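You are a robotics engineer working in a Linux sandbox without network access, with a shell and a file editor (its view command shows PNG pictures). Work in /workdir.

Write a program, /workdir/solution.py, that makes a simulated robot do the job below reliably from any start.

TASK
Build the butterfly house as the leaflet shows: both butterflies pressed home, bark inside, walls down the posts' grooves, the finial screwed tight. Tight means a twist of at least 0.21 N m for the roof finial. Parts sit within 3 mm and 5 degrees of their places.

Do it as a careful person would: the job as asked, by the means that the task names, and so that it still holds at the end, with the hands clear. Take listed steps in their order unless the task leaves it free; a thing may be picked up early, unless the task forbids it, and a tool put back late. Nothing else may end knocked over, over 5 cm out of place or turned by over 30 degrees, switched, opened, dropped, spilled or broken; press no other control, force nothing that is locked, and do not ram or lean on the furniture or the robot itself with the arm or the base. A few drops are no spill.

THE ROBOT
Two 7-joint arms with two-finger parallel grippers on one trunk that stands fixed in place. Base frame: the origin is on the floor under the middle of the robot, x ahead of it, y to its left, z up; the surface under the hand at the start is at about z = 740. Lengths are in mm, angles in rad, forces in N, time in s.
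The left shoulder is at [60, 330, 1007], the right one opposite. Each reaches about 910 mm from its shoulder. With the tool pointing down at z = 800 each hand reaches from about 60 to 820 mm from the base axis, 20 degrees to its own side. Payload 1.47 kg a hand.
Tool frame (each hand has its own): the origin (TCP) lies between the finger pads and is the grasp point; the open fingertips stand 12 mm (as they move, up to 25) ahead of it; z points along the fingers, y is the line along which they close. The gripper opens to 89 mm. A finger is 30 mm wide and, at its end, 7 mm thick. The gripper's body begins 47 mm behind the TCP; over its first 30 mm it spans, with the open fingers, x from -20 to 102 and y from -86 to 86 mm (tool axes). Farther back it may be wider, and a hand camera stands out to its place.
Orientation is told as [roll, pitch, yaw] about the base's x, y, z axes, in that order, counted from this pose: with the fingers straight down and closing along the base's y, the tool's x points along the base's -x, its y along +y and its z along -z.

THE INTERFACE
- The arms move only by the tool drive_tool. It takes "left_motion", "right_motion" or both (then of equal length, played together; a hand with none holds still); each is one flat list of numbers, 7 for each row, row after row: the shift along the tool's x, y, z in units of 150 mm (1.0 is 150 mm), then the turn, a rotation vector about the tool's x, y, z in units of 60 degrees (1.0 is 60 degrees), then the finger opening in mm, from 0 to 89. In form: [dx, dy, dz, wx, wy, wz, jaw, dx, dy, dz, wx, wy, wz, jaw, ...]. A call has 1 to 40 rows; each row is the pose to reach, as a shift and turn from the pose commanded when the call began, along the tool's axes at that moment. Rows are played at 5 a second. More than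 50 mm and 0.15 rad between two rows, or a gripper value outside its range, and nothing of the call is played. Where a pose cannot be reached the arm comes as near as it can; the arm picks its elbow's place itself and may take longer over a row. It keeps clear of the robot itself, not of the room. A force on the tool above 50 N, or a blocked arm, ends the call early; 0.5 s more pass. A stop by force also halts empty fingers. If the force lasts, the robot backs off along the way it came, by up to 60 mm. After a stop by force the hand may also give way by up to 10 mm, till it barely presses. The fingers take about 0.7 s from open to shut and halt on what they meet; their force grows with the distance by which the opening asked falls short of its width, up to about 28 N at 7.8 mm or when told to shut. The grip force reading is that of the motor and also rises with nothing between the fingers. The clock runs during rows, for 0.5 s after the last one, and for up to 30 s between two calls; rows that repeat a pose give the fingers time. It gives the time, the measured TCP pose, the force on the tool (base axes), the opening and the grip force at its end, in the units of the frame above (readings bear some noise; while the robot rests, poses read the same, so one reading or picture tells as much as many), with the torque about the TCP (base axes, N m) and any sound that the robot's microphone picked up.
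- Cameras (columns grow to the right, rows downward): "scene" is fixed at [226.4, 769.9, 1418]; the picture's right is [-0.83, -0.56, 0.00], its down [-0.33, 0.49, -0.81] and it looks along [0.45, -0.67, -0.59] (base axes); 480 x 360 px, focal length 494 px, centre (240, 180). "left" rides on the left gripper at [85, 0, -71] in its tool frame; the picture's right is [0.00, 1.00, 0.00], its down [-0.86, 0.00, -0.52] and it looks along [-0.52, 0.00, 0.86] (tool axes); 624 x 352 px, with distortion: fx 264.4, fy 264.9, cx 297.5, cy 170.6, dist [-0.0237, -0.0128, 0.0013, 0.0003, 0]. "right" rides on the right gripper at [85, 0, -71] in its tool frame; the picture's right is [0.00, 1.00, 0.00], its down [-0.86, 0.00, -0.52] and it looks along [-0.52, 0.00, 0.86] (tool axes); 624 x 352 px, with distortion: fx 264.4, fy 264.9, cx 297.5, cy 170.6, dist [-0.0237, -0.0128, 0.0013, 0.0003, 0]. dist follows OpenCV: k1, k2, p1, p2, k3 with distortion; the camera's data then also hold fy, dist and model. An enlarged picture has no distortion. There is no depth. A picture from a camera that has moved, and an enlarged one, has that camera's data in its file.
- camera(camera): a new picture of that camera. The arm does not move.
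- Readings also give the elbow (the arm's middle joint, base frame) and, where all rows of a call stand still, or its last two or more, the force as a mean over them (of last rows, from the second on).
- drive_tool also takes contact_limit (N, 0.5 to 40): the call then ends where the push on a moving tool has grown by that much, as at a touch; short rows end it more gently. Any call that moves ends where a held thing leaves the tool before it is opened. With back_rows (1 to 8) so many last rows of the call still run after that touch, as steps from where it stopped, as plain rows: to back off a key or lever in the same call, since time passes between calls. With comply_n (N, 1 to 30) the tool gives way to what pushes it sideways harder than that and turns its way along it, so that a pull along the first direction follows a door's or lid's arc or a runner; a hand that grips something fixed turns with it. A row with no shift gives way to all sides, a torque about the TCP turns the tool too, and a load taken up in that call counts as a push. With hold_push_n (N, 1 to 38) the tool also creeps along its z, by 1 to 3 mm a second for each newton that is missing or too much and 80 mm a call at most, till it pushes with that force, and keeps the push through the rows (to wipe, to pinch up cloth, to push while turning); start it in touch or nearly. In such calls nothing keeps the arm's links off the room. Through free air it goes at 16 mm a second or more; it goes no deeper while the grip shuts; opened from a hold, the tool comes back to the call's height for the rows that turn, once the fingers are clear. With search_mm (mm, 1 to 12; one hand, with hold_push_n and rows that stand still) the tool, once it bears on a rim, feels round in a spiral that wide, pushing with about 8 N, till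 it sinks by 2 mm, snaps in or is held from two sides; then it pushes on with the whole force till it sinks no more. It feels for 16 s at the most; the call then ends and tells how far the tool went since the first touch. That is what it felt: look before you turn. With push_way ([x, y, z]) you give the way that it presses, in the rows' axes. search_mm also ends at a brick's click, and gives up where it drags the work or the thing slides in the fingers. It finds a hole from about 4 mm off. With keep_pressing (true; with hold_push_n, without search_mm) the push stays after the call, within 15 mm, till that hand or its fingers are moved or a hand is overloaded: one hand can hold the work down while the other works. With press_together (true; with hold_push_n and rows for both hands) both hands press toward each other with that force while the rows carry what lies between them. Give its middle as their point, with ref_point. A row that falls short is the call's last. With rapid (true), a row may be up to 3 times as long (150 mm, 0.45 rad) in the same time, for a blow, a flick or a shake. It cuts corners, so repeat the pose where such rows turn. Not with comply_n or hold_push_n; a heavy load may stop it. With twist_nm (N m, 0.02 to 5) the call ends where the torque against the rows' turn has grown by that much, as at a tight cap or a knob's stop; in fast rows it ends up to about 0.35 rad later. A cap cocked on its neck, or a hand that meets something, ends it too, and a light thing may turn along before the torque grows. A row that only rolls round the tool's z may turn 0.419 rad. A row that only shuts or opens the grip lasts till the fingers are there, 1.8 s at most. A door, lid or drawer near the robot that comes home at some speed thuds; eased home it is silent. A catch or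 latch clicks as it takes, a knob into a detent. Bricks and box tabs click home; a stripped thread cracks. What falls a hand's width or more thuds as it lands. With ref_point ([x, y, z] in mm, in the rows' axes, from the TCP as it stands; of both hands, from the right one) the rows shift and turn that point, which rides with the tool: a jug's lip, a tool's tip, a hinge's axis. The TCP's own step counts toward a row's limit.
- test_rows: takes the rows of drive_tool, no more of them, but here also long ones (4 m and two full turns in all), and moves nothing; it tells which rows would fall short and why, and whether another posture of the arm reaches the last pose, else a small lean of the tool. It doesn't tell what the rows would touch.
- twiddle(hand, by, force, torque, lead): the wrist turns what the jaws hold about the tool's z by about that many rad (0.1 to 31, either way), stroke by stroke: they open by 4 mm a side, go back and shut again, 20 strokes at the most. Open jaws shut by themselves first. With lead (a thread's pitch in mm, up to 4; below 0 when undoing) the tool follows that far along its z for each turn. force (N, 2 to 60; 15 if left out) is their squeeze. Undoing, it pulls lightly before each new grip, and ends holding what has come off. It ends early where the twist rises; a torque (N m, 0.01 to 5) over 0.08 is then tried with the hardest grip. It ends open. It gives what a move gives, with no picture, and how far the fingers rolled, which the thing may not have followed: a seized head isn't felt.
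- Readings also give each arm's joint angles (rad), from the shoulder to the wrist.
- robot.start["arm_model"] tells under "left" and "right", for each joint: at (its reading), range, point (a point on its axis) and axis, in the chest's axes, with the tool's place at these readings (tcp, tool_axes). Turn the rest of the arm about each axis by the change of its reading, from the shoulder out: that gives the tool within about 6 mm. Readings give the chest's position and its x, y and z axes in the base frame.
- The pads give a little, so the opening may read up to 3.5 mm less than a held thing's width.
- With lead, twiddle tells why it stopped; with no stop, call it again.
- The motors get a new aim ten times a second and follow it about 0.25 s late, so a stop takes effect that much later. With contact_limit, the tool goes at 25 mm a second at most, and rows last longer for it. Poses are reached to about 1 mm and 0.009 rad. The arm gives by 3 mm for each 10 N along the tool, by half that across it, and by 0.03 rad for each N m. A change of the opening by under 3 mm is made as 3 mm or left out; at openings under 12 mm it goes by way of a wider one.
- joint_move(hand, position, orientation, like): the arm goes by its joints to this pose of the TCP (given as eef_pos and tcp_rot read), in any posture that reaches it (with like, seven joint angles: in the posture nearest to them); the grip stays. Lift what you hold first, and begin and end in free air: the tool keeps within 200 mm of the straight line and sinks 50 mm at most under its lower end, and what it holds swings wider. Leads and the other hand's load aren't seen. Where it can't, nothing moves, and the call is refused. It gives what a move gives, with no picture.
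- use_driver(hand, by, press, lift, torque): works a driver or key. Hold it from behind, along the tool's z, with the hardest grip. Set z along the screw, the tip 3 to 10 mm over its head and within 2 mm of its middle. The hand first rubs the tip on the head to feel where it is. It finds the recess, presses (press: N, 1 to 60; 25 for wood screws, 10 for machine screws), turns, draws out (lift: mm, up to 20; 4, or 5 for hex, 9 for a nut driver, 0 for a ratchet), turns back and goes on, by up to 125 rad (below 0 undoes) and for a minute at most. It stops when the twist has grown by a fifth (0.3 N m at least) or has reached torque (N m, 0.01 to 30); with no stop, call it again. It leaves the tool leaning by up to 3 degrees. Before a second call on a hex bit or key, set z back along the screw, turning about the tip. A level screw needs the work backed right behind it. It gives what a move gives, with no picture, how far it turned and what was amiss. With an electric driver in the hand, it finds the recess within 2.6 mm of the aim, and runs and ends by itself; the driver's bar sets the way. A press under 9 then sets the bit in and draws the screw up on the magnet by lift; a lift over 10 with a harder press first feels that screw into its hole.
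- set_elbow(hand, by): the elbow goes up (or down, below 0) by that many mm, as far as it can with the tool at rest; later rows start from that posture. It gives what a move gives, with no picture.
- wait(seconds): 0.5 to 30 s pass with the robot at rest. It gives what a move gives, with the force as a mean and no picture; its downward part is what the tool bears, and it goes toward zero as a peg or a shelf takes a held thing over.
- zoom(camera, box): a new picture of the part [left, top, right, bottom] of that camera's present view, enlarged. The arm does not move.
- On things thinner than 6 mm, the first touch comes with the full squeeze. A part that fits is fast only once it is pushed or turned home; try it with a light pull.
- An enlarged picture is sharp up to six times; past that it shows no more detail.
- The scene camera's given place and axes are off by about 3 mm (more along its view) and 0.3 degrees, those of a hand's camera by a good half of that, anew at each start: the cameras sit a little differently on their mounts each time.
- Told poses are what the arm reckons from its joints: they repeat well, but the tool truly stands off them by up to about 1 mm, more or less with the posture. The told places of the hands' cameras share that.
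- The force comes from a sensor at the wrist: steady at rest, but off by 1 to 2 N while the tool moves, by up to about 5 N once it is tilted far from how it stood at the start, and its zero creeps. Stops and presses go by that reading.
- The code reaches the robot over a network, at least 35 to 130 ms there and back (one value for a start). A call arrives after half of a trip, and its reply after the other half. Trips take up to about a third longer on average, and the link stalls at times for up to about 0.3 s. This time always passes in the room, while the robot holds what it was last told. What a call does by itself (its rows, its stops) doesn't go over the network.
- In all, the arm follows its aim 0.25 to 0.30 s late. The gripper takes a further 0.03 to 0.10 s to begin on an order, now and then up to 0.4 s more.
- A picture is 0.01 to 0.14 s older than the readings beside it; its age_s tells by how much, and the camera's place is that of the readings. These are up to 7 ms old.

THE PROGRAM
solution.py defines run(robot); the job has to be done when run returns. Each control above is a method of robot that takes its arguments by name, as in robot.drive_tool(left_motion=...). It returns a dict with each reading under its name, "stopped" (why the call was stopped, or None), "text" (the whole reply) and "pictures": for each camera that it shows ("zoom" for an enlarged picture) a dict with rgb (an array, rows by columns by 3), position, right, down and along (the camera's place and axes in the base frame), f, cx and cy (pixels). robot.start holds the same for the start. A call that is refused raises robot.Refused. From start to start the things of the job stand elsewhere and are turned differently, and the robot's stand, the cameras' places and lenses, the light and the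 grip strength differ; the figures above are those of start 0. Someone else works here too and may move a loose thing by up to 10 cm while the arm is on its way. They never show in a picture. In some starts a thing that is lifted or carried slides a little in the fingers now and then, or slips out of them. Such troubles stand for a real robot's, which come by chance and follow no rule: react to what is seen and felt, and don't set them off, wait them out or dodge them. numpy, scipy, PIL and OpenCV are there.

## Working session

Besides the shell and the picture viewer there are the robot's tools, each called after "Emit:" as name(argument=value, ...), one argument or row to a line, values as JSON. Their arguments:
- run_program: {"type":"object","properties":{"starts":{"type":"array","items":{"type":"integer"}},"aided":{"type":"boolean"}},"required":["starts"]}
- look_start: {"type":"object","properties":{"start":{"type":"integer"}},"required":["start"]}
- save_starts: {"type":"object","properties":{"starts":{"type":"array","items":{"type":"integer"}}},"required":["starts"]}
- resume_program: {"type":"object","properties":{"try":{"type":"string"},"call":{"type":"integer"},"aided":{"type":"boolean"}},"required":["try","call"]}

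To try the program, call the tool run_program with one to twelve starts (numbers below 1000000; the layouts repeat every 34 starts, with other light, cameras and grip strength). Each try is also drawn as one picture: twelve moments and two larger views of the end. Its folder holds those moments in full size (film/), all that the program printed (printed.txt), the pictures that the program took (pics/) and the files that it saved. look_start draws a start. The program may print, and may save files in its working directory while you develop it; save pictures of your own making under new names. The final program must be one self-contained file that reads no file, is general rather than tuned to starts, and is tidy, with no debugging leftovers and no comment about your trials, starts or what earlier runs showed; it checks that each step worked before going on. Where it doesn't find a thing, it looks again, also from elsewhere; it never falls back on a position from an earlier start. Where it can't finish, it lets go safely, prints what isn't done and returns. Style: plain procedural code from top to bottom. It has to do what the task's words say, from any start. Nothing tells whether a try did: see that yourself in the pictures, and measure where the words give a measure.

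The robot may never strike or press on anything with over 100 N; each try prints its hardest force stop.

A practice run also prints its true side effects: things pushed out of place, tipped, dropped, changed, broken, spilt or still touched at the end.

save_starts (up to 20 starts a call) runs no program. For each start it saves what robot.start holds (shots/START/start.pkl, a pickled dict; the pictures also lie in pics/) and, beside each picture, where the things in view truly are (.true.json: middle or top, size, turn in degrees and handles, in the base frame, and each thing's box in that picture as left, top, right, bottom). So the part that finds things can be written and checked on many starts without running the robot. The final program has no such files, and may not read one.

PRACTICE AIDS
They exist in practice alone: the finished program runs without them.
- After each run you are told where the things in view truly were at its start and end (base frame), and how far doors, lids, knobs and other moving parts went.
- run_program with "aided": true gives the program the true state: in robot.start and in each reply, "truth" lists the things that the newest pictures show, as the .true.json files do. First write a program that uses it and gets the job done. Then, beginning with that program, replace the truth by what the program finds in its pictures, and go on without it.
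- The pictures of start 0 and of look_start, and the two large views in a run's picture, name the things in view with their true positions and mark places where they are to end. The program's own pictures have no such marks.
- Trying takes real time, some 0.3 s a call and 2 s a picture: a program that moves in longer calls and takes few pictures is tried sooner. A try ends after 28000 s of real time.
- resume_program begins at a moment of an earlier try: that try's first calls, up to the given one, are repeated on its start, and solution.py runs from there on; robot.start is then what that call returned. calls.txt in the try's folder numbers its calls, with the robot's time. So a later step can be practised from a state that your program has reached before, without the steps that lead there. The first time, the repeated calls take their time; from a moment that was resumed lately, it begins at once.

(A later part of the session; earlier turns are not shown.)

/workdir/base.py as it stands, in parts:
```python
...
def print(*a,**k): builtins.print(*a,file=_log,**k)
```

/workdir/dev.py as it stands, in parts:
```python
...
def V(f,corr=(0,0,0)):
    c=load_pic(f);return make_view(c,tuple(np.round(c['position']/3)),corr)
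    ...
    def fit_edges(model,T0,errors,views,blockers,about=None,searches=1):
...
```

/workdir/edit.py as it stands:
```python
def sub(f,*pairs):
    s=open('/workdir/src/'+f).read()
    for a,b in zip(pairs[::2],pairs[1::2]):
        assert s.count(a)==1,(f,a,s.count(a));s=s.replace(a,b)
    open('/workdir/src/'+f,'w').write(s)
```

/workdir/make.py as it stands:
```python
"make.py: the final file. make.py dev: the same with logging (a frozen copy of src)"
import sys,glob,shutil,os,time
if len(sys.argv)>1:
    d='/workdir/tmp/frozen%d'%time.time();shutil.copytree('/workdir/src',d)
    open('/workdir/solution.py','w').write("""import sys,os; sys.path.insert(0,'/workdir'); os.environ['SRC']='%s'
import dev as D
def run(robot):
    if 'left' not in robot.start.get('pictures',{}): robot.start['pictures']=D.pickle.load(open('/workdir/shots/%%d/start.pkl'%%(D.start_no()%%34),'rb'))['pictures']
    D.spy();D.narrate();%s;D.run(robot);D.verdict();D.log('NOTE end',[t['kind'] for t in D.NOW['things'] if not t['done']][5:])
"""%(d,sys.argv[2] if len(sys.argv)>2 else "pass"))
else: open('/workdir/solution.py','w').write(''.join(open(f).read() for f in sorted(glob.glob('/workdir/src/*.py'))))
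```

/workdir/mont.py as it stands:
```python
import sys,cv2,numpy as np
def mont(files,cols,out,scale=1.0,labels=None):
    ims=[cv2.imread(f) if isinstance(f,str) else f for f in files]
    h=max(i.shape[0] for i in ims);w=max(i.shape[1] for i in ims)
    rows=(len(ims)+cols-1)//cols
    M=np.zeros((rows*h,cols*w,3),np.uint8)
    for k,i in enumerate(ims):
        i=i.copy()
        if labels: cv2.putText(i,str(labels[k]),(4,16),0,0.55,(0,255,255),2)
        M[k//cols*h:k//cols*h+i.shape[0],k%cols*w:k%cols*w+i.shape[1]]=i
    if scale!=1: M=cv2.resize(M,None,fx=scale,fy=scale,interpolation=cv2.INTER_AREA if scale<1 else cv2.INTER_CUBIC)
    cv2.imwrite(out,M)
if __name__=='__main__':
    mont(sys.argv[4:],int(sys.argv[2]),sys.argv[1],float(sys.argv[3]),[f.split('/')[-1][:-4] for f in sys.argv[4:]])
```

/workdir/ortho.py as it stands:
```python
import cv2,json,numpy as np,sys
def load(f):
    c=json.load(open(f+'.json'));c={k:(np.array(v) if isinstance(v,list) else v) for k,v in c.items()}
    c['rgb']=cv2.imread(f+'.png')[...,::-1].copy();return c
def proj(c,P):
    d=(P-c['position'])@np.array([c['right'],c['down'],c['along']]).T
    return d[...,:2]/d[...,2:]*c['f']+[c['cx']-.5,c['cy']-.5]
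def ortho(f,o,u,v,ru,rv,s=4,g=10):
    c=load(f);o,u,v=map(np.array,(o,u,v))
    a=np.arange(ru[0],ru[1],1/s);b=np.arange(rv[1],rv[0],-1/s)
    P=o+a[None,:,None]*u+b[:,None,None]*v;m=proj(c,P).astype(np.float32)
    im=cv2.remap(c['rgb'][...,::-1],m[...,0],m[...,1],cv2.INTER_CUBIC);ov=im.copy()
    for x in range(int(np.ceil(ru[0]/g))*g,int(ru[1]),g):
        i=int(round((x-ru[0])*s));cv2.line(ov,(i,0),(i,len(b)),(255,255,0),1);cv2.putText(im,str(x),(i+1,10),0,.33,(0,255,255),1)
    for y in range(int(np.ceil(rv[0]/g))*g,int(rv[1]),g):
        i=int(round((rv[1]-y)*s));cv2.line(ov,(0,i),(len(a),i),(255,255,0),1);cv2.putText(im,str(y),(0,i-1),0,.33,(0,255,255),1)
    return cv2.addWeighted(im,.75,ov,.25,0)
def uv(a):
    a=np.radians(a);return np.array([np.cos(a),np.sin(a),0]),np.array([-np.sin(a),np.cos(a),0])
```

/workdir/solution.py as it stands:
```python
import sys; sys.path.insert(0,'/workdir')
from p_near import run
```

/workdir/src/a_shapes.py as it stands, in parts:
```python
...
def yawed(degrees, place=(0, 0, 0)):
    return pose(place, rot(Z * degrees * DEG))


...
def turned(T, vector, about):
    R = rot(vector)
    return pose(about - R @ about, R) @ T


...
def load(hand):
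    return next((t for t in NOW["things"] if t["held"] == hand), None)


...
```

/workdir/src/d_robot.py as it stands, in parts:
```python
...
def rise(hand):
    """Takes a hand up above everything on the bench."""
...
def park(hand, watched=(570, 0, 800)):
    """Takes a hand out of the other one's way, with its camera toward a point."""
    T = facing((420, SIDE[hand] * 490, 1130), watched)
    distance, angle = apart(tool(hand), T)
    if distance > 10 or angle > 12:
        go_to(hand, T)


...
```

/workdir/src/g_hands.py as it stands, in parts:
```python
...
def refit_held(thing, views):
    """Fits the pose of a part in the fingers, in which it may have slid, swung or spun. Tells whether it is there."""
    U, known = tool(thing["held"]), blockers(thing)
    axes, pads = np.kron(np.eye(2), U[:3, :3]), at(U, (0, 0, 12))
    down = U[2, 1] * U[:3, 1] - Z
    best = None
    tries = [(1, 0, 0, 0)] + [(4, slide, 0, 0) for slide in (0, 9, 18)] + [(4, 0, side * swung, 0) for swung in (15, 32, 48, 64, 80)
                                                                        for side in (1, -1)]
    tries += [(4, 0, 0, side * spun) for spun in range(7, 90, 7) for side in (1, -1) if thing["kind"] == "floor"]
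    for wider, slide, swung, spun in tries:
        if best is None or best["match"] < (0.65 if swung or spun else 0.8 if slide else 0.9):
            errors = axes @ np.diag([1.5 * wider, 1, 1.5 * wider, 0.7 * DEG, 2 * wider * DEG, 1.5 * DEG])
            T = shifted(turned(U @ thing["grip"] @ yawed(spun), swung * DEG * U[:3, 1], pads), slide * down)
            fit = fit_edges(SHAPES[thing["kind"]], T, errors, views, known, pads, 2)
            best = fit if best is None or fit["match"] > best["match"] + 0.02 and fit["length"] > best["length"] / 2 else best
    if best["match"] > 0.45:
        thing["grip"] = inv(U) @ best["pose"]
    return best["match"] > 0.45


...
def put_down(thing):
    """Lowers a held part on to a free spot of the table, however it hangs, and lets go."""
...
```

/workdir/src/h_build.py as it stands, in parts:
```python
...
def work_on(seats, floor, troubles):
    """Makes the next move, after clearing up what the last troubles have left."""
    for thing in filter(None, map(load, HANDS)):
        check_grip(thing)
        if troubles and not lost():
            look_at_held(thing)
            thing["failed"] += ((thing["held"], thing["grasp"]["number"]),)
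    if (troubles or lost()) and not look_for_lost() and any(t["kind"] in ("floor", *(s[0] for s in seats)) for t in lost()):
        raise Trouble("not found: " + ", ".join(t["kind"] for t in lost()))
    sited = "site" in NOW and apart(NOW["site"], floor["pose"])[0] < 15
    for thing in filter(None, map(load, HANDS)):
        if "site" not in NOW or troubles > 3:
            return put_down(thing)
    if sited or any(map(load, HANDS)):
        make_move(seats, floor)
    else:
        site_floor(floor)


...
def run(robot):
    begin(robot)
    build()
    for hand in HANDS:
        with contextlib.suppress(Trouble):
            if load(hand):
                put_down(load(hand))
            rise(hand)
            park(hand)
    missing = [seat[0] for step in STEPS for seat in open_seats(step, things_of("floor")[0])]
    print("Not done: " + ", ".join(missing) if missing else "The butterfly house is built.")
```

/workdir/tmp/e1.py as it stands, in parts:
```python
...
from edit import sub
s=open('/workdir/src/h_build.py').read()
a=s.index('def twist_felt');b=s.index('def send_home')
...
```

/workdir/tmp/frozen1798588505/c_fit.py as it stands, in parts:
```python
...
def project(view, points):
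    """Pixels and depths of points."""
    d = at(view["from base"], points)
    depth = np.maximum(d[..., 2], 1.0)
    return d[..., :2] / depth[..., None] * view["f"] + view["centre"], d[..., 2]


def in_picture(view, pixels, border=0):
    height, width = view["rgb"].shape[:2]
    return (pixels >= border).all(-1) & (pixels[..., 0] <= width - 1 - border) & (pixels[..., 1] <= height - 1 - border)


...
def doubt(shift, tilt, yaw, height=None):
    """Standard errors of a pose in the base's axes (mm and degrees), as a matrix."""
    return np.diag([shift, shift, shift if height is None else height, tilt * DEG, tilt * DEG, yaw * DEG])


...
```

```bash
cd /workdir; python - <<'E'
from edit import sub
sub('g_hands.py',
'''for slide in (0, 9, 18)] + [(4, 0, side * swung, 0) for swung in (15, 32, 48, 64, 80)
                                                                        for side in (1, -1)]
''','''for slide in (0, 9, 18)]
    tries += [(4, 0, side * swung, 0) for swung in (15, 32, 48, 64, 80) for side in (1, -1)]
''')
sub('h_build.py',
'''    for hand in HANDS:
        with contextlib.suppress(Trouble):
            if load(hand):
                put_down(load(hand))
            rise(hand)
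            park(hand)
''','''    for thing in filter(None, map(load, HANDS)):
        with contextlib.suppress(Trouble):
            put_down(thing)
    for hand in HANDS:
        with contextlib.suppress(Trouble):
            rise(hand)
            park(hand)
''')
E
time ./allsmoke.sh 0 3 7 12 17 22 29 30
```

```text
0 57s sim 463 []
3 59s sim 471 []
12 77s sim 488 []
7 82s sim 522 []
22 85s sim 447 []
17 131s sim 524 []
29 102s sim 479 []
30 87s sim 491 []
real	5m59.947s
user	9m45.211s
sys	0m2.168s
```

```bash
cd /workdir; python make.py; wc solution.py; python -c "import ast;ast.parse(open('solution.py').read())"; cp -r src tmp/src_bak9
```

```text
  2515  16652 126366 solution.py
```

Emit:
run_program(
  starts=[34,35,36,37,38,39,40,41,42,43,44,45],
)

```text
start 34: the program ran to its end; ended at 1441 s after 1095 calls; force stops 0; side effects: none; picture: runs/028_start34/film.png
truly, at the start (base frame, mm): butterfly house floor middle [570.0, 90.0, 862.0], turned 115.0 degrees; grooved corner post middle [531.0, 421.0, 829.0], turned 94.0 degrees; grooved corner post middle [534.0, 371.0, 829.0], turned 94.0 degrees; grooved corner post middle [538.0, 321.0, 829.0], turned -176.0 degrees; grooved corner post middle [541.0, 271.0, 829.0], turned -176.0 degrees; plain back wall middle [828.0, 392.0, 821.0], turned -112.0 degrees; one-slot side wall middle [735.0, 429.0, 821.0], turned -112.0 degrees; one-slot side wall middle [790.0, 295.0, 821.0], turned -112.0 degrees; three-slot front wall middle [697.0, 332.0, 821.0], turned -112.0 degrees; bark strip middle [510.0, -65.0, 810.0], turned -90.0 degrees; bark strip middle [510.0, -115.0, 810.0], turned -90.0 degrees; butterfly house roof middle [773.0, -149.0, 774.0], turned -22.0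 degrees; copper nectar cup middle [440.0, -141.0, 754.0], turned 152.0 degrees; roof finial middle [436.0, -60.0, 754.0], turned -103.0 degrees; orange stem butterfly middle [624.0, -358.0, 752.0], turned -104.0 degrees; blue stem butterfly middle [510.0, -359.0, 752.0], turned -152.0 degrees
truly, at the end (base frame, mm): butterfly house floor middle [573.0, 88.0, 862.0], turned 115.0 degrees; grooved corner post middle [522.0, 13.0, 829.0], turned 26.0 degrees; grooved corner post middle [483.0, 95.0, 829.0], turned -65.0 degrees; grooved corner post middle [565.0, 134.0, 829.0], turned -155.0 degrees; grooved corner post middle [603.0, 52.0, 829.0], turned 115.0 degrees; plain back wall middle [503.0, 53.0, 835.0], turned -64.0 degrees; one-slot side wall middle [562.0, 33.0, 835.0], turned -155.0 degrees; one-slot side wall middle [523.0, 114.0, 835.0], turned -155.0 degrees; three-slot front wall middle [584.0, 94.0, 835.0], turned -65.0 degrees; bark strip middle [535.0, 90.0, 810.0], turned -65.0 degrees; bark strip middle [551.0, 57.0, 810.0], turned -64.0 degrees; butterfly house roof middle [543.0, 73.0, 937.0], turned -65.0 degrees; copper nectar cup middle [632.0, 116.0, 762.0], turned 64.0 degrees; roof finial middle [543.0, 73.0, 992.0], turned 142.0 degrees; orange stem butterfly middle [661.0, 72.0, 779.0], turned 116.0 degrees; blue stem butterfly middle [617.0, 166.0, 779.0], turned 116.0 degrees
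the fingers did not get hold of the roof; trying again
The butterfly house is built.

start 35: the program ran to its end; ended at 2488 s after 1813 calls; force stops 0; side effects: none; picture: runs/028_start35/film.png
truly, at the start (base frame, mm): butterfly house floor middle [672.0, 60.0, 862.0], turned 90.0 degrees; grooved corner post middle [476.0, 302.0, 829.0], turned 104.0 degrees; grooved corner post middle [487.0, 254.0, 829.0], turned 104.0 degrees; grooved corner post middle [499.0, 205.0, 829.0], turned -166.0 degrees; grooved corner post middle [511.0, 156.0, 829.0], turned -166.0 degrees; plain back wall middle [822.0, 311.0, 821.0], turned -108.0 degrees; one-slot side wall middle [727.0, 342.0, 821.0], turned -108.0 degrees; one-slot side wall middle [789.0, 212.0, 821.0], turned -108.0 degrees; three-slot front wall middle [694.0, 243.0, 821.0], turned -108.0 degrees; bark strip middle [495.0, -27.0, 810.0], turned -102.0 degrees; bark strip middle [485.0, -76.0, 810.0], turned -102.0 degrees; butterfly house roof middle [700.0, -100.0, 774.0], turned -90.0 degrees; copper nectar cup middle [811.0, -202.0, 754.0], turned -87.0 degrees; roof finial middle [529.0, 67.0, 754.0], turned 64.0 degrees; orange stem butterfly middle [576.0, -229.0, 752.0], turned 80.0 degrees; blue stem butterfly middle [700.0, -262.0, 752.0], turned -123.0 degrees
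truly, at the end (base frame, mm): butterfly house floor middle [642.0, 28.0, 862.0], turned 94.0 degrees; grooved corner post middle [650.0, 74.0, 829.0], turned -176.0 degrees; grooved corner post middle [657.0, -17.0, 829.0], turned 95.0 degrees; grooved corner post middle [567.0, -23.0, 829.0], turned 4.0 degrees; grooved corner post middle [560.0, 67.0, 829.0], turned -86.0 degrees; plain back wall middle [564.0, 22.0, 835.0], turned -86.0 degrees; one-slot side wall middle [612.0, -20.0, 835.0], turned -176.0 degrees; one-slot side wall middle [605.0, 71.0, 835.0], turned -175.0 degrees; three-slot front wall middle [653.0, 29.0, 835.0], turned -86.0 degrees; bark strip middle [608.0, 39.0, 811.0], turned 94.0 degrees; bark strip middle [610.0, 7.0, 810.0], turned -86.0 degrees; butterfly house roof middle [609.0, 26.0, 937.0], turned -87.0 degrees; copper nectar cup middle [707.0, 33.0, 762.0], turned 127.0 degrees; roof finial middle [609.0, 25.0, 992.0], turned 84.0 degrees; orange stem butterfly middle [718.0, -19.0, 779.0], turned 95.0 degrees; blue stem butterfly middle [711.0, 85.0, 779.0], turned 94.0 degrees
the post slipped out of the fingers; trying again
not found: post; trying again
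not found: post; trying again
not found: post; trying again
the arm stopped on its way; trying again
the post slipped out of the fingers; trying again
the floor is not where it was; trying again
the post is not where it was; trying again
The butterfly house is built.

start 36: the program ran to its end; ended at 1808 s after 1320 calls; force stops 0; side effects: none; picture: runs/028_start36/film.png
truly, at the start (base frame, mm): butterfly house floor middle [738.0, -106.0, 862.0], turned 177.0 degrees; grooved corner post middle [556.0, 257.0, 829.0], turned 85.0 degrees; grooved corner post middle [551.0, 207.0, 829.0], turned 85.0 degrees; grooved corner post middle [547.0, 157.0, 829.0], turned 175.0 degrees; grooved corner post middle [542.0, 107.0, 829.0], turned 175.0 degrees; plain back wall middle [819.0, 198.0, 821.0], turned -92.0 degrees; one-slot side wall middle [719.0, 202.0, 821.0], turned -92.0 degrees; one-slot side wall middle [815.0, 94.0, 821.0], turned -92.0 degrees; three-slot front wall middle [715.0, 98.0, 821.0], turned -92.0 degrees; bark strip middle [470.0, -274.0, 810.0], turned -87.0 degrees; bark strip middle [473.0, -324.0, 810.0], turned -87.0 degrees; butterfly house roof middle [734.0, -333.0, 774.0], turned -93.0 degrees; copper nectar cup middle [462.0, -105.0, 754.0], turned -57.0 degrees; roof finial middle [596.0, -526.0, 754.0], turned -16.0 degrees; orange stem butterfly middle [620.0, -417.0, 752.0], turned -110.0 degrees; blue stem butterfly middle [600.0, -197.0, 752.0], turned -16.0 degrees
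truly, at the end (base frame, mm): butterfly house floor middle [593.0, -78.0, 862.0], turned 89.0 degrees; grooved corner post middle [514.0, -122.0, 829.0], turned -1.0 degrees; grooved corner post middle [515.0, -32.0, 829.0], turned -91.0 degrees; grooved corner post middle [605.0, -34.0, 829.0], turned 179.0 degrees; grooved corner post middle [604.0, -124.0, 829.0], turned 89.0 degrees; plain back wall middle [515.0, -77.0, 835.0], turned -91.0 degrees; one-slot side wall middle [560.0, -123.0, 835.0], turned 0.0 degrees; one-slot side wall middle [560.0, -33.0, 835.0], turned 179.0 degrees; three-slot front wall middle [605.0, -78.0, 835.0], turned -91.0 degrees; bark strip middle [559.0, -103.0, 810.0], turned -91.0 degrees; butterfly house roof middle [559.0, -78.0, 937.0], turned 179.0 degrees; copper nectar cup middle [658.0, -79.0, 762.0], turned -75.0 degrees; roof finial middle [560.0, -78.0, 992.0], turned 80.0 degrees; orange stem butterfly middle [665.0, -131.0, 779.0], turned 88.0 degrees; blue stem butterfly middle [666.0, -27.0, 779.0], turned 89.0 degrees; bark rack middle [474.0, -362.0, 750.0], turned -87.0 degrees
the cup slipped out of the fingers; trying again
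the orange butterfly is not where it was; trying again
the side wall has to be brought to its place anew; trying again
The butterfly house is built.

start 37: the program ran to its end; ended at 1407 s after 1035 calls; force stops 0; side effects: none; picture: runs/028_start37/film.png
truly, at the start (base frame, mm): butterfly house floor middle [561.0, 122.0, 862.0], turned 84.0 degrees; grooved corner post middle [505.0, 471.0, 829.0], turned 106.0 degrees; grooved corner post middle [518.0, 423.0, 829.0], turned 106.0 degrees; grooved corner post middle [532.0, 374.0, 829.0], turned -164.0 degrees; grooved corner post middle [545.0, 326.0, 829.0], turned -164.0 degrees; plain back wall middle [762.0, 433.0, 821.0], turned -60.0 degrees; one-slot side wall middle [675.0, 383.0, 821.0], turned -60.0 degrees; one-slot side wall middle [814.0, 343.0, 821.0], turned -60.0 degrees; three-slot front wall middle [727.0, 293.0, 821.0], turned -60.0 degrees; bark strip middle [510.0, -65.0, 810.0], turned -90.0 degrees; bark strip middle [510.0, -115.0, 810.0], turned -90.0 degrees; butterfly house roof middle [687.0, -94.0, 774.0], turned -175.0 degrees; copper nectar cup middle [580.0, -337.0, 754.0], turned 9.0 degrees; roof finial middle [747.0, -262.0, 754.0], turned -157.0 degrees; orange stem butterfly middle [607.0, -232.0, 752.0], turned -31.0 degrees; blue stem butterfly middle [783.0, -342.0, 752.0], turned -50.0 degrees
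truly, at the end (base frame, mm): butterfly house floor middle [563.0, 123.0, 862.0], turned 84.0 degrees; grooved corner post middle [570.0, 76.0, 829.0], turned 84.0 degrees; grooved corner post middle [481.0, 87.0, 829.0], turned -6.0 degrees; grooved corner post middle [491.0, 176.0, 829.0], turned -96.0 degrees; grooved corner post middle [580.0, 166.0, 829.0], turned 174.0 degrees; plain back wall middle [486.0, 132.0, 835.0], turned -96.0 degrees; one-slot side wall middle [526.0, 82.0, 835.0], turned 173.0 degrees; one-slot side wall middle [535.0, 171.0, 835.0], turned 173.0 degrees; three-slot front wall middle [575.0, 122.0, 835.0], turned 84.0 degrees; bark strip middle [532.0, 145.0, 810.0], turned -96.0 degrees; bark strip middle [529.0, 108.0, 810.0], turned -96.0 degrees; butterfly house roof middle [530.0, 126.0, 937.0], turned 173.0 degrees; copper nectar cup middle [627.0, 116.0, 762.0], turned -80.0 degrees; roof finial middle [530.0, 127.0, 992.0], turned -142.0 degrees; orange stem butterfly middle [630.0, 63.0, 779.0], turned 85.0 degrees; blue stem butterfly middle [641.0, 166.0, 779.0], turned 83.0 degrees
The butterfly house is built.

start 38: the program ran to its end; ended at 1493 s after 1024 calls; force stops 0; side effects: none; picture: runs/028_start38/film.png
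truly, at the start (base frame, mm): butterfly house floor middle [665.0, 47.0, 862.0], turned 83.0 degrees; grooved corner post middle [523.0, 347.0, 829.0], turned 64.0 degrees; grooved corner post middle [501.0, 302.0, 829.0], turned 64.0 degrees; grooved corner post middle [479.0, 257.0, 829.0], turned 154.0 degrees; grooved corner post middle [457.0, 212.0, 829.0], turned 154.0 degrees; plain back wall middle [762.0, 317.0, 821.0], turned -114.0 degrees; one-slot side wall middle [670.0, 358.0, 821.0], turned -114.0 degrees; one-slot side wall middle [720.0, 222.0, 821.0], turned -114.0 degrees; three-slot front wall middle [628.0, 262.0, 821.0], turned -114.0 degrees; bark strip middle [476.0, -167.0, 810.0], turned -91.0 degrees; bark strip middle [475.0, -217.0, 810.0], turned -91.0 degrees; butterfly house roof middle [671.0, -236.0, 774.0], turned 21.0 degrees; copper nectar cup middle [770.0, -371.0, 754.0], turned -3.0 degrees; roof finial middle [574.0, -413.0, 754.0], turned 122.0 degrees; orange stem butterfly middle [445.0, -79.0, 752.0], turned 144.0 degrees; blue stem butterfly middle [465.0, -379.0, 764.0], turned -12.0 degrees
truly, at the end (base frame, mm): butterfly house floor middle [566.0, 39.0, 862.0], turned 89.0 degrees; grooved corner post middle [487.0, -5.0, 829.0], turned -1.0 degrees; grooved corner post middle [489.0, 85.0, 829.0], turned -92.0 degrees; grooved corner post middle [579.0, 84.0, 829.0], turned 179.0 degrees; grooved corner post middle [577.0, -6.0, 829.0], turned 89.0 degrees; plain back wall middle [488.0, 39.0, 835.0], turned -91.0 degrees; one-slot side wall middle [534.0, 84.0, 835.0], turned 179.0 degrees; one-slot side wall middle [532.0, -6.0, 835.0], turned -1.0 degrees; three-slot front wall middle [578.0, 39.0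, 835.0], turned -91.0 degrees; bark strip middle [533.0, 58.0, 810.0], turned -91.0 degrees; bark strip middle [532.0, 21.0, 810.0], turned -91.0 degrees; butterfly house roof middle [533.0, 39.0, 937.0], turned -1.0 degrees; copper nectar cup middle [630.0, 38.0, 762.0], turned -106.0 degrees; roof finial middle [533.0, 39.0, 992.0], turned 26.0 degrees; orange stem butterfly middle [638.0, -14.0, 779.0], turned 89.0 degrees; blue stem butterfly middle [640.0, 90.0, 779.0], turned 90.0 degrees
The butterfly house is built.

start 39: the program ran to its end; ended at 1612 s after 1128 calls; force stops 0; side effects: none; picture: runs/028_start39/film.png
truly, at the start (base frame, mm): butterfly house floor middle [652.0, 61.0, 862.0], turned -90.0 degrees; grooved corner post middle [632.0, 418.0, 829.0], turned 70.0 degrees; grooved corner post middle [615.0, 371.0, 829.0], turned 70.0 degrees; grooved corner post middle [598.0, 324.0, 829.0], turned 160.0 degrees; grooved corner post middle [582.0, 277.0, 829.0], turned 160.0 degrees; plain back wall middle [830.0, 379.0, 821.0], turned -58.0 degrees; one-slot side wall middle [745.0, 326.0, 821.0], turned -58.0 degrees; one-slot side wall middle [885.0, 291.0, 821.0], turned -58.0 degrees; three-slot front wall middle [800.0, 238.0, 821.0], turned -58.0 degrees; bark strip middle [560.0, -65.0, 810.0], turned -90.0 degrees; bark strip middle [560.0, -115.0, 810.0], turned -90.0 degrees; butterfly house roof middle [750.0, -100.0, 774.0], turned -90.0 degrees; copper nectar cup middle [643.0, -103.0, 754.0], turned 83.0 degrees; roof finial middle [634.0, -263.0, 754.0], turned 95.0 degrees; orange stem butterfly middle [672.0, -375.0, 752.0], turned -84.0 degrees; blue stem butterfly middle [734.0, -261.0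, 752.0], turned -132.0 degrees
truly, at the end (base frame, mm): butterfly house floor middle [535.0, 129.0, 862.0], turned -90.0 degrees; grooved corner post middle [524.0, 84.0, 829.0], turned 0.0 degrees; grooved corner post middle [613.0, 174.0, 829.0], turned -180.0 degrees; grooved corner post middle [523.0, 174.0, 829.0], turned -90.0 degrees; grooved corner post middle [614.0, 85.0, 829.0], turned 90.0 degrees; plain back wall middle [613.0, 130.0, 835.0], turned -90.0 degrees; one-slot side wall middle [569.0, 174.0, 835.0], turned -179.0 degrees; one-slot side wall middle [569.0, 84.0, 835.0], turned 0.0 degrees; three-slot front wall middle [523.0, 128.0, 835.0], turned -90.0 degrees; bark strip middle [569.0, 111.0, 810.0], turned -90.0 degrees; bark strip middle [568.0, 148.0, 810.0], turned -90.0 degrees; butterfly house roof middle [568.0, 129.0, 937.0], turned -90.0 degrees; copper nectar cup middle [471.0, 129.0, 762.0], turned -106.0 degrees; roof finial middle [568.0, 129.0, 992.0], turned -81.0 degrees; orange stem butterfly middle [462.0, 181.0, 779.0], turned -90.0 degrees; blue stem butterfly middle [463.0, 77.0, 779.0], turned -90.0 degrees
The butterfly house is built.

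start 40: the program ran to its end; ended at 1715 s after 1282 calls; force stops 0; side effects: none; picture: runs/028_start40/film.png
truly, at the start (base frame, mm): butterfly house floor middle [722.0, -81.0, 862.0], turned 90.0 degrees; grooved corner post middle [527.0, 272.0, 829.0], turned 85.0 degrees; grooved corner post middle [523.0, 222.0, 829.0], turned 85.0 degrees; grooved corner post middle [519.0, 172.0, 829.0], turned 175.0 degrees; grooved corner post middle [515.0, 122.0, 829.0], turned 175.0 degrees; plain back wall middle [746.0, 206.0, 821.0], turned -113.0 degrees; one-slot side wall middle [654.0, 245.0, 821.0], turned -113.0 degrees; one-slot side wall middle [704.0, 110.0, 821.0], turned -113.0 degrees; three-slot front wall middle [613.0, 150.0, 821.0], turned -113.0 degrees; bark strip middle [571.0, -213.0, 810.0], turned -101.0 degrees; bark strip middle [561.0, -262.0, 810.0], turned -101.0 degrees; butterfly house roof middle [700.0, -300.0, 774.0], turned -90.0 degrees; copper nectar cup middle [829.0, -212.0, 754.0], turned 143.0 degrees; roof finial middle [779.0, -454.0, 754.0], turned -124.0 degrees; orange stem butterfly middle [607.0, -537.0, 752.0], turned -10.0 degrees; blue stem butterfly middle [550.0, -54.0, 752.0], turned 16.0 degrees
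truly, at the end (base frame, mm): butterfly house floor middle [565.0, -70.0, 862.0], turned 90.0 degrees; grooved corner post middle [578.0, -115.0, 829.0], turned 91.0 degrees; grooved corner post middle [487.0, -115.0, 829.0], turned 1.0 degrees; grooved corner post middle [487.0, -25.0, 829.0], turned -91.0 degrees; grooved corner post middle [577.0, -25.0, 829.0], turned -180.0 degrees; plain back wall middle [487.0, -70.0, 835.0], turned -90.0 degrees; one-slot side wall middle [533.0, -115.0, 835.0], turned 0.0 degrees; one-slot side wall middle [532.0, -26.0, 835.0], turned 180.0 degrees; three-slot front wall middle [577.0, -70.0, 835.0], turned 91.0 degrees; bark strip middle [532.0, -89.0, 810.0], turned 91.0 degrees; bark strip middle [532.0, -51.0, 810.0], turned -90.0 degrees; butterfly house roof middle [533.0, -71.0, 937.0], turned -90.0 degrees; copper nectar cup middle [631.0, -70.0, 762.0], turned -108.0 degrees; roof finial middle [532.0, -70.0, 992.0], turned -81.0 degrees; orange stem butterfly middle [638.0, -122.0, 779.0], turned 91.0 degrees; blue stem butterfly middle [638.0, -17.0, 779.0], turned 90.0 degrees
the bark is not where it was; trying again
no part can be brought to its seat; trying again
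The butterfly house is built.

start 41: the program ran to its end; ended at 1675 s after 1659 calls; force stops 0; side effects: none; picture: runs/028_start41/film.png
truly, at the start (base frame, mm): butterfly house floor middle [733.0, 97.0, 862.0], turned -173.0 degrees; grooved corner post middle [457.0, 412.0, 829.0], turned 104.0 degrees; grooved corner post middle [469.0, 363.0, 829.0], turned 104.0 degrees; grooved corner post middle [481.0, 314.0, 829.0], turned -166.0 degrees; grooved corner post middle [493.0, 266.0, 829.0], turned -166.0 degrees; plain back wall middle [703.0, 425.0, 821.0], turned -69.0 degrees; one-slot side wall middle [609.0, 388.0, 821.0], turned -69.0 degrees; one-slot side wall middle [740.0, 328.0, 821.0], turned -69.0 degrees; three-slot front wall middle [647.0, 292.0, 821.0], turned -69.0 degrees; bark strip middle [510.0, -65.0, 810.0], turned -90.0 degrees; bark strip middle [510.0, -115.0, 810.0], turned -90.0 degrees; butterfly house roof middle [706.0, -139.0, 774.0], turned 162.0 degrees; copper nectar cup middle [751.0, -341.0, 754.0], turned 8.0 degrees; roof finial middle [445.0, 112.0, 754.0], turned -47.0 degrees; orange stem butterfly middle [435.0, -233.0, 752.0], turned 155.0 degrees; blue stem butterfly middle [574.0, 100.0, 752.0], turned 25.0 degrees
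truly, at the end (base frame, mm): butterfly house floor middle [584.0, 98.0, 862.0], turned 90.0 degrees; grooved corner post middle [596.0, 54.0, 829.0], turned 90.0 degrees; grooved corner post middle [506.0, 54.0, 829.0], turned 1.0 degrees; grooved corner post middle [506.0, 143.0, 830.0], turned -90.0 degrees; grooved corner post middle [597.0, 136.0, 831.0], turned 180.0 degrees; plain back wall middle [506.0, 98.0, 835.0], turned -91.0 degrees; one-slot side wall middle [551.0, 54.0, 835.0], turned -179.0 degrees; one-slot side wall middle [543.0, 186.0, 807.0], turned 172.0 degrees; three-slot front wall middle [655.0, 295.0, 821.0], turned -69.0 degrees; bark strip middle [551.0, 80.0, 810.0], turned 90.0 degrees; bark strip middle [551.0, 118.0, 810.0], turned -90.0 degrees; butterfly house roof middle [706.0, -139.0, 774.0], turned 162.0 degrees; copper nectar cup middle [649.0, 98.0, 762.0], turned 50.0 degrees; roof finial middle [445.0, 112.0, 754.0], turned -47.0 degrees; orange stem butterfly middle [657.0, 46.0, 779.0], turned 90.0 degrees; blue stem butterfly middle [657.0, 150.0, 779.0], turned 91.0 degrees
the floor is not where it was; trying again
the orange butterfly slipped out of the fingers; trying again
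the arm stopped on its way; trying again
the side wall slipped out of the fingers; trying again
joint_move was refused: it found no way there; nothing moved; trying again
joint_move was refused: it found no way there; nothing moved; trying again
joint_move was refused: it found no way there; nothing moved; trying again
joint_move was refused: it found no way there; nothing moved; trying again
joint_move was refused: it found no way there; nothing moved; trying again
joint_move was refused: it found no way there; nothing moved; trying again
joint_move was refused: it found no way there; nothing moved; trying again
joint_move was refused: it found no way there; nothing moved; trying again
joint_move was refused: it found no way there; nothing moved; trying again
joint_move was refused: it found no way there; nothing moved; trying again
joint_move was refused: it found no way there; nothing moved; trying again
Not done: side wall, front wall, roof, finial

start 42: the program ran to its end; ended at 1593 s after 1165 calls; force stops 0; side effects: none; picture: runs/028_start42/film.png
truly, at the start (base frame, mm): butterfly house floor middle [670.0, -1.0, 862.0], turned -88.0 degrees; grooved corner post middle [519.0, 282.0, 829.0], turned 93.0 degrees; grooved corner post middle [522.0, 232.0, 829.0], turned 93.0 degrees; grooved corner post middle [524.0, 182.0, 829.0], turned -177.0 degrees; grooved corner post middle [527.0, 132.0, 829.0], turned -177.0 degrees; plain back wall middle [774.0, 292.0, 821.0], turned -62.0 degrees; one-slot side wall middle [686.0, 246.0, 821.0], turned -62.0 degrees; one-slot side wall middle [822.0, 200.0, 821.0], turned -62.0 degrees; three-slot front wall middle [734.0, 154.0, 821.0], turned -62.0 degrees; bark strip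 middle [474.0, -189.0, 810.0], turned -85.0 degrees; bark strip middle [479.0, -239.0, 810.0], turned -85.0 degrees; butterfly house roof middle [700.0, -239.0, 774.0], turned 7.0 degrees; copper nectar cup middle [563.0, -444.0, 754.0], turned 59.0 degrees; roof finial middle [485.0, -103.0, 754.0], turned -158.0 degrees; orange stem butterfly middle [597.0, -167.0, 752.0], turned -90.0 degrees; blue stem butterfly middle [526.0, -2.0, 752.0], turned -172.0 degrees
truly, at the end (base frame, mm): butterfly house floor middle [517.0, 9.0, 862.0], turned -90.0 degrees; grooved corner post middle [595.0, -37.0, 829.0], turned 90.0 degrees; grooved corner post middle [505.0, -36.0, 829.0], turned 0.0 degrees; grooved corner post middle [595.0, 53.0, 829.0], turned -179.0 degrees; grooved corner post middle [505.0, 54.0, 829.0], turned -90.0 degrees; plain back wall middle [595.0, 9.0, 835.0], turned -91.0 degrees; one-slot side wall middle [550.0, 54.0, 835.0], turned 180.0 degrees; one-slot side wall middle [550.0, -36.0, 835.0], turned 0.0 degrees; three-slot front wall middle [504.0, 9.0, 835.0], turned -90.0 degrees; bark strip middle [549.0, -10.0, 810.0], turned 90.0 degrees; bark strip middle [549.0, 28.0, 810.0], turned -90.0 degrees; butterfly house roof middle [550.0, 8.0, 937.0], turned -90.0 degrees; copper nectar cup middle [452.0, 9.0, 762.0], turned 11.0 degrees; roof finial middle [550.0, 9.0, 992.0], turned 135.0 degrees; orange stem butterfly middle [444.0, 61.0, 779.0], turned -90.0 degrees; blue stem butterfly middle [444.0, -43.0, 779.0], turned -90.0 degrees
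joint_move was refused: it found no way there; nothing moved; trying again
The butterfly house is built.

start 43: the program ran to its end; ended at 1599 s after 1123 calls; force stops 0; side effects: none; picture: runs/028_start43/film.png
truly, at the start (base frame, mm): butterfly house floor middle [631.0, 36.0, 862.0], turned -83.0 degrees; grooved corner post middle [457.0, 340.0, 829.0], turned 113.0 degrees; grooved corner post middle [476.0, 293.0, 829.0], turned 113.0 degrees; grooved corner post middle [495.0, 247.0, 829.0], turned -157.0 degrees; grooved corner post middle [514.0, 201.0, 829.0], turned -157.0 degrees; plain back wall middle [812.0, 304.0, 821.0], turned -90.0 degrees; one-slot side wall middle [712.0, 305.0, 821.0], turned -90.0 degrees; one-slot side wall middle [811.0, 200.0, 821.0], turned -90.0 degrees; three-slot front wall middle [711.0, 201.0, 821.0], turned -90.0 degrees; bark strip middle [510.0, -165.0, 810.0], turned -90.0 degrees; bark strip middle [510.0, -215.0, 810.0], turned -90.0 degrees; butterfly house roof middle [690.0, -191.0, 774.0], turned 93.0 degrees; copper nectar cup middle [654.0, -324.0, 754.0], turned 40.0 degrees; roof finial middle [772.0, -421.0, 754.0], turned 95.0 degrees; orange stem butterfly middle [467.0, -36.0, 752.0], turned -39.0 degrees; blue stem butterfly middle [542.0, -445.0, 752.0], turned -106.0 degrees
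truly, at the end (base frame, mm): butterfly house floor middle [518.0, 23.0, 862.0], turned -90.0 degrees; grooved corner post middle [596.0, -23.0, 829.0], turned 89.0 degrees; grooved corner post middle [506.0, -22.0, 829.0], turned -1.0 degrees; grooved corner post middle [506.0, 68.0, 829.0], turned -90.0 degrees; grooved corner post middle [596.0, 68.0, 829.0], turned -180.0 degrees; plain back wall middle [596.0, 22.0, 835.0], turned 90.0 degrees; one-slot side wall middle [551.0, 68.0, 835.0], turned 0.0 degrees; one-slot side wall middle [551.0, -22.0, 835.0], turned -1.0 degrees; three-slot front wall middle [506.0, 23.0, 835.0], turned -90.0 degrees; bark strip middle [551.0, 42.0, 810.0], turned -90.0 degrees; bark strip middle [551.0, 4.0, 810.0], turned 90.0 degrees; butterfly house roof middle [550.0, 22.0, 937.0], turned -90.0 degrees; copper nectar cup middle [453.0, 23.0, 762.0], turned 67.0 degrees; roof finial middle [551.0, 23.0, 992.0], turned -48.0 degrees; orange stem butterfly middle [445.0, 75.0, 779.0], turned -90.0 degrees; blue stem butterfly middle [445.0, -29.0, 779.0], turned -89.0 degrees
The butterfly house is built.

start 44: the program ran to its end; ended at 1452 s after 1012 calls; force stops 0; side effects: none; picture: runs/028_start44/film.png
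truly, at the start (base frame, mm): butterfly house floor middle [560.0, 51.0, 862.0], turned 122.0 degrees; grooved corner post middle [514.0, 381.0, 829.0], turned 77.0 degrees; grooved corner post middle [503.0, 332.0, 829.0], turned 77.0 degrees; grooved corner post middle [492.0, 283.0, 829.0], turned 167.0 degrees; grooved corner post middle [480.0, 235.0, 829.0], turned 167.0 degrees; plain back wall middle [703.0, 369.0, 821.0], turned -84.0 degrees; one-slot side wall middle [603.0, 357.0, 821.0], turned -84.0 degrees; one-slot side wall middle [714.0, 265.0, 821.0], turned -84.0 degrees; three-slot front wall middle [615.0, 254.0, 821.0], turned -84.0 degrees; bark strip middle [535.0, -130.0, 810.0], turned -106.0 degrees; bark strip middle [521.0, -179.0, 810.0], turned -106.0 degrees; butterfly house roof middle [677.0, -186.0, 774.0], turned -84.0 degrees; copper nectar cup middle [765.0, -324.0, 754.0], turned -153.0 degrees; roof finial middle [805.0, -197.0, 754.0], turned -10.0 degrees; orange stem butterfly middle [743.0, -6.0, 752.0], turned 141.0 degrees; blue stem butterfly middle [648.0, -382.0, 752.0], turned -81.0 degrees
truly, at the end (base frame, mm): butterfly house floor middle [563.0, 52.0, 862.0], turned 122.0 degrees; grooved corner post middle [521.0, -28.0, 829.0], turned 32.0 degrees; grooved corner post middle [549.0, 97.0, 829.0], turned -147.0 degrees; grooved corner post middle [473.0, 49.0, 829.0], turned -58.0 degrees; grooved corner post middle [597.0, 20.0, 829.0], turned 122.0 degrees; plain back wall middle [498.0, 10.0, 835.0], turned -58.0 degrees; one-slot side wall middle [559.0, -3.0, 835.0], turned -148.0 degrees; one-slot side wall middle [511.0, 73.0, 835.0], turned -148.0 degrees; three-slot front wall middle [573.0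, 59.0, 835.0], turned -58.0 degrees; bark strip middle [525.0, 51.0, 810.0], turned 122.0 degrees; butterfly house roof middle [535.0, 34.0, 937.0], turned 32.0 degrees; copper nectar cup middle [618.0, 86.0, 762.0], turned -72.0 degrees; roof finial middle [535.0, 34.0, 992.0], turned 146.0 degrees; orange stem butterfly middle [652.0, 46.0, 779.0], turned 122.0 degrees; blue stem butterfly middle [597.0, 134.0, 779.0], turned 122.0 degrees; post rack middle [497.0, 308.0, 750.0], turned -103.0 degrees
The butterfly house is built.

start 45: the program ran to its end; ended at 1860 s after 1296 calls; force stops 0; side effects: none; picture: runs/028_start45/film.png
truly, at the start (base frame, mm): butterfly house floor middle [688.0, 72.0, 862.0], turned -177.0 degrees; grooved corner post middle [544.0, 318.0, 829.0], turned 59.0 degrees; grooved corner post middle [518.0, 275.0, 829.0], turned 59.0 degrees; grooved corner post middle [492.0, 232.0, 829.0], turned 149.0 degrees; grooved corner post middle [466.0, 190.0, 829.0], turned 149.0 degrees; plain back wall middle [815.0, 383.0, 821.0], turned -63.0 degrees; one-slot side wall middle [726.0, 338.0, 821.0], turned -63.0 degrees; one-slot side wall middle [862.0, 291.0, 821.0], turned -63.0 degrees; three-slot front wall middle [773.0, 245.0, 821.0], turned -63.0 degrees; bark strip middle [518.0, -135.0, 810.0], turned -89.0 degrees; bark strip middle [518.0, -185.0, 810.0], turned -89.0 degrees; butterfly house roof middle [661.0, -192.0, 774.0], turned 77.0 degrees; copper nectar cup middle [749.0, -344.0, 754.0], turned 78.0 degrees; roof finial middle [533.0, -59.0, 754.0], turned -94.0 degrees; orange stem butterfly middle [458.0, 56.0, 752.0], turned 134.0 degrees; blue stem butterfly middle [629.0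, -367.0, 752.0], turned 80.0 degrees
truly, at the end (base frame, mm): butterfly house floor middle [615.0, 59.0, 862.0], turned 89.0 degrees; grooved corner post middle [537.0, 16.0, 829.0], turned -1.0 degrees; grooved corner post middle [628.0, 104.0, 829.0], turned 179.0 degrees; grooved corner post middle [538.0, 105.0, 829.0], turned -91.0 degrees; grooved corner post middle [627.0, 14.0, 829.0], turned 89.0 degrees; plain back wall middle [537.0, 61.0, 835.0], turned -91.0 degrees; one-slot side wall middle [582.0, 15.0, 835.0], turned -1.0 degrees; one-slot side wall middle [583.0, 105.0, 835.0], turned 179.0 degrees; three-slot front wall middle [627.0, 59.0, 835.0], turned -91.0 degrees; bark strip middle [583.0, 79.0, 810.0], turned -91.0 degrees; bark strip middle [582.0, 41.0, 810.0], turned -91.0 degrees; butterfly house roof middle [583.0, 60.0, 937.0], turned 89.0 degrees; copper nectar cup middle [680.0, 58.0, 762.0], turned 122.0 degrees; roof finial middle [582.0, 60.0, 992.0], turned -157.0 degrees; orange stem butterfly middle [688.0, 6.0, 779.0], turned 89.0 degrees; blue stem butterfly middle [689.0, 110.0, 779.0], turned 89.0 degrees
joint_move was refused: it found no way there; nothing moved; trying again
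the fingers did not get hold of the finial; trying again
the finial is not tight; trying again
The butterfly house is built.
```

```bash
cd /workdir
ls runs/028_start36; head -c 1500 runs/028_start36/calls.txt; ls runs/028_start36/pics | head; ls runs/028_start36/film; cat runs/028_start36/printed.txt
```

```text
calls.txt
film
film.png
pics
printed.txt
solution.py
1 1.1 s joint_move
2 3.5 s joint_move
3 5.8 s joint_move
4 7.9 s joint_move
5 10.0 s joint_move
6 11.1 s wait
7 11.2 s zoom
8 11.3 s zoom
9 11.5 s zoom
10 11.6 s zoom
11 12.2 s zoom
12 12.3 s zoom
13 14.4 s zoom
14 14.5 s zoom
15 16.1 s zoom
16 16.1 s zoom
17 16.6 s zoom
18 16.7 s zoom
19 17.1 s zoom
20 17.2 s zoom
21 17.7 s zoom
22 17.8 s zoom
23 18.4 s zoom
24 19.6 s zoom
25 19.7 s zoom
26 20.1 s zoom
27 20.3 s zoom
28 21.0 s zoom
29 21.1 s zoom
30 24.0 s zoom
31 24.1 s zoom
32 24.8 s zoom
33 24.9 s zoom
34 25.6 s zoom
35 25.7 s zoom
36 26.4 s zoom
37 26.5 s zoom
38 27.8 s zoom
39 30.1 s zoom
40 33.0 s zoom
41 33.1 s zoom
42 36.8 s zoom
43 36.9 s zoom
44 40.9 s zoom
45 71.3 s joint_move
46 72.7 s drive_tool
47 75.2 s joint_move
48 77.7 s joint_move
49 78.6 s drive_tool
50 79.7 s wait
51 79.8 s zoom
52 80.7 s drive_tool
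53 81.8 s wait
54 84.9 s drive_tool
55 85.9 s drive_tool
56 87.4 s drive_tool
57 88.7 s wait
58 88.8 s zoom
59 91.3 s drive_tool
60 92.4 s wait
61 92.5 s zoom
62 92.7 s zoom
63 92.9 s zoom
64 93.1 s zoom
65 98.1 s drive_tool
66 99.2 s wait
67 99.3 s zoom
68 101.2 s drive_tool
69 102.3 s wait
70 104.5 s drive_tool
71 105.6 s wait
72 106.7 s drive_tool
73 108.1 s drive_tool
74 109.2 s wait
75 109.3 s zoom
76 111.3 s drive_tool
77 113.6 s joint_move
78 115.4 s joint_move
79 116.5 s joint_move
80 117.6 s wait
81 117.7 s zoom
82 124.0 s drive_tool
83 127.1 s drive_tool
84 128.2 s wait
85 128.2 s zoom
86 129.2 s drive_tool
87 130.3 s wait
88 133.4 s drive_tool
89 1000_left.json
000_left.png
000_right.json
000_right.png
000_scene.json
000_scene.png
009_zoom.json
009_zoom.png
010_zoom.json
010_zoom.png
00_0s.png
01_78s.png
02_118s.png
03_186s.png
04_290s.png
05_446s.png
06_611s.png
07_841s.png
08_1041s.png
09_1282s.png
10_1498s.png
11_1808s.png
the cup slipped out of the fingers; trying again
the orange butterfly is not where it was; trying again
the side wall has to be brought to its place anew; trying again
The butterfly house is built.
```

View /workdir/runs/028_start41/film.png

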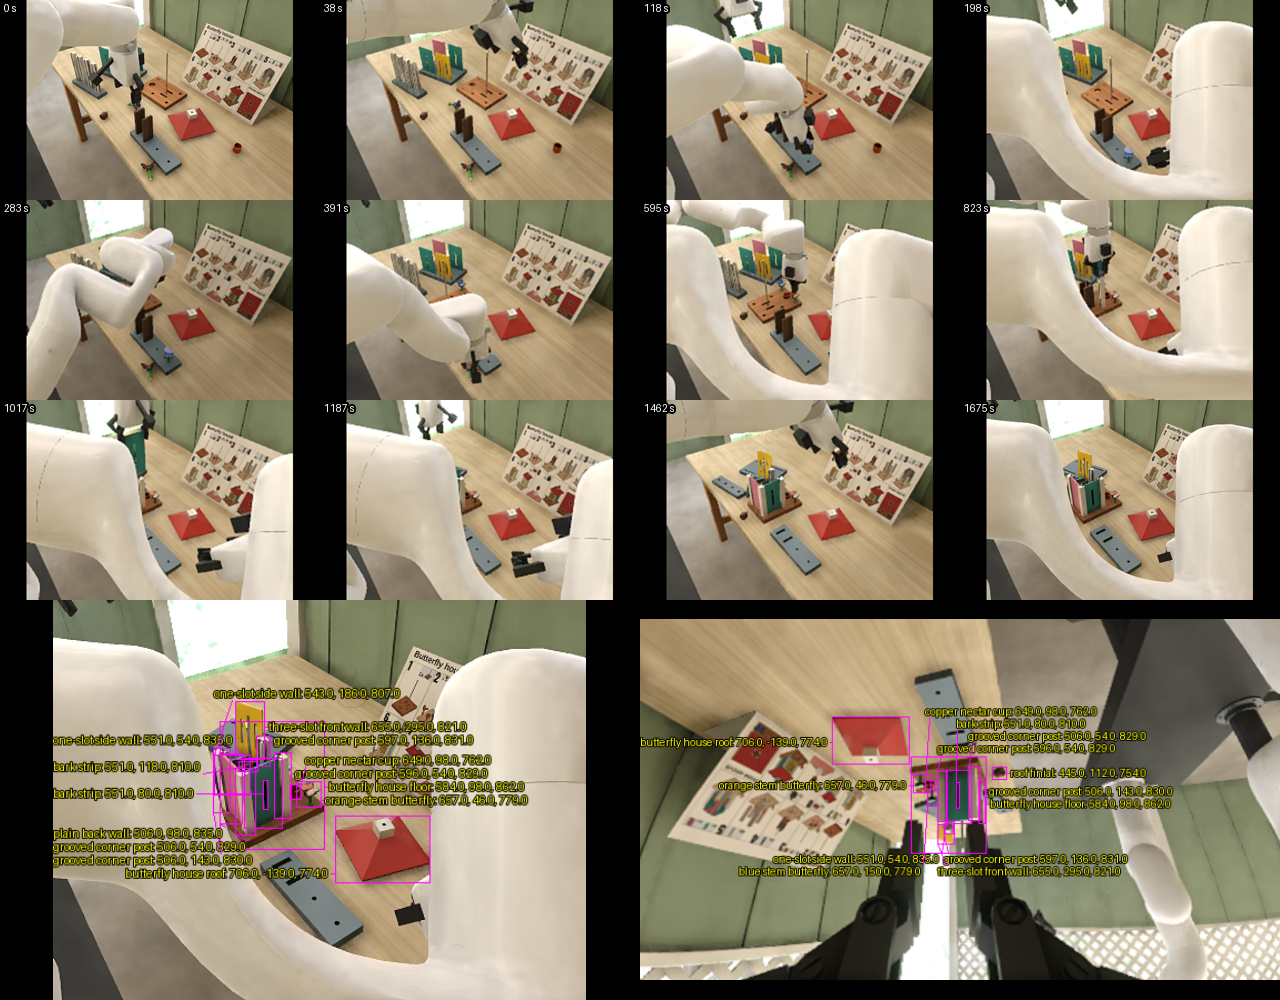

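```bash
cd /workdir; cat > barktime.py <<'E'
"barktime.py RUN x y yaw FIRST [LAST]: the barks' lean in each saved picture (floor origin x y yaw)"
import sys,glob,os
from dev import *
run=sys.argv[1];x,y,yaw=map(float,sys.argv[2:5]);first=int(sys.argv[5]);last=int(sys.argv[6]) if len(sys.argv)>6 else 9999
F=yawed(yaw,(x,y,740));times={int(l.split()[0]):float(l.split()[1]) for l in open(f'runs/{run}/calls.txt')}
for f in sorted(glob.glob(f'runs/{run}/pics/*_zoom.png'),key=lambda f:int(os.path.basename(f).split('_')[0])):
    n=int(os.path.basename(f).split('_')[0])
    if not first<=n<=last: continue
    v=V(f);o=[]
    for sx in (-19,19):
        T=F@yawed(90,(sx,0,8));px,d=project(v,at(T,[(0,0,125),(0,0,60)]))
        if not in_picture(v,px,10).all() or d.min()<50: o.append('-');continue
        fits=[fit_edges(SHAPES['bark'],turned(T,F[:3,1]*a*DEG,T[:3,3]),doubt(1.5,.7,.7,.5),[v],[],searches=2) for a in (0,6,-6)]
        k=int(np.argmax([q['match'] for q in fits]));o.append('%+d m %s len %d'%((0,6,-6)[k],np.round([q['match'] for q in fits],2),fits[k]['length']) if fits[k]['match']>.45 else '?')
    if any(len(q)>1 for q in o): print(n,times.get(n),o)
E
ls runs/028_start36/pics | wc -l; OMP_NUM_THREADS=1 python barktime.py 028_start36 560 -78 89 560 | awk 'NR%2==0' | head -70
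```

```text
862Traceback (most recent call last):
  File "/workdir/barktime.py", line 9, in <module>
    v=V(f);o=[]
  File "/workdir/dev.py", line 9, in V
    c=load_pic(f);return make_view(c,tuple(np.round(c['position']/3)),corr)
  File "/workdir/ortho.py", line 3, in load
    c=json.load(open(f+'.json'));c={k:(np.array(v) if isinstance(v,list) else v) for k,v in c.items()}
                ~~~~^^^^^^^^^^^
FileNotFoundError: [Errno 2] No such file or directory: 'runs/028_start36/pics/584_zoom.png.json'
```

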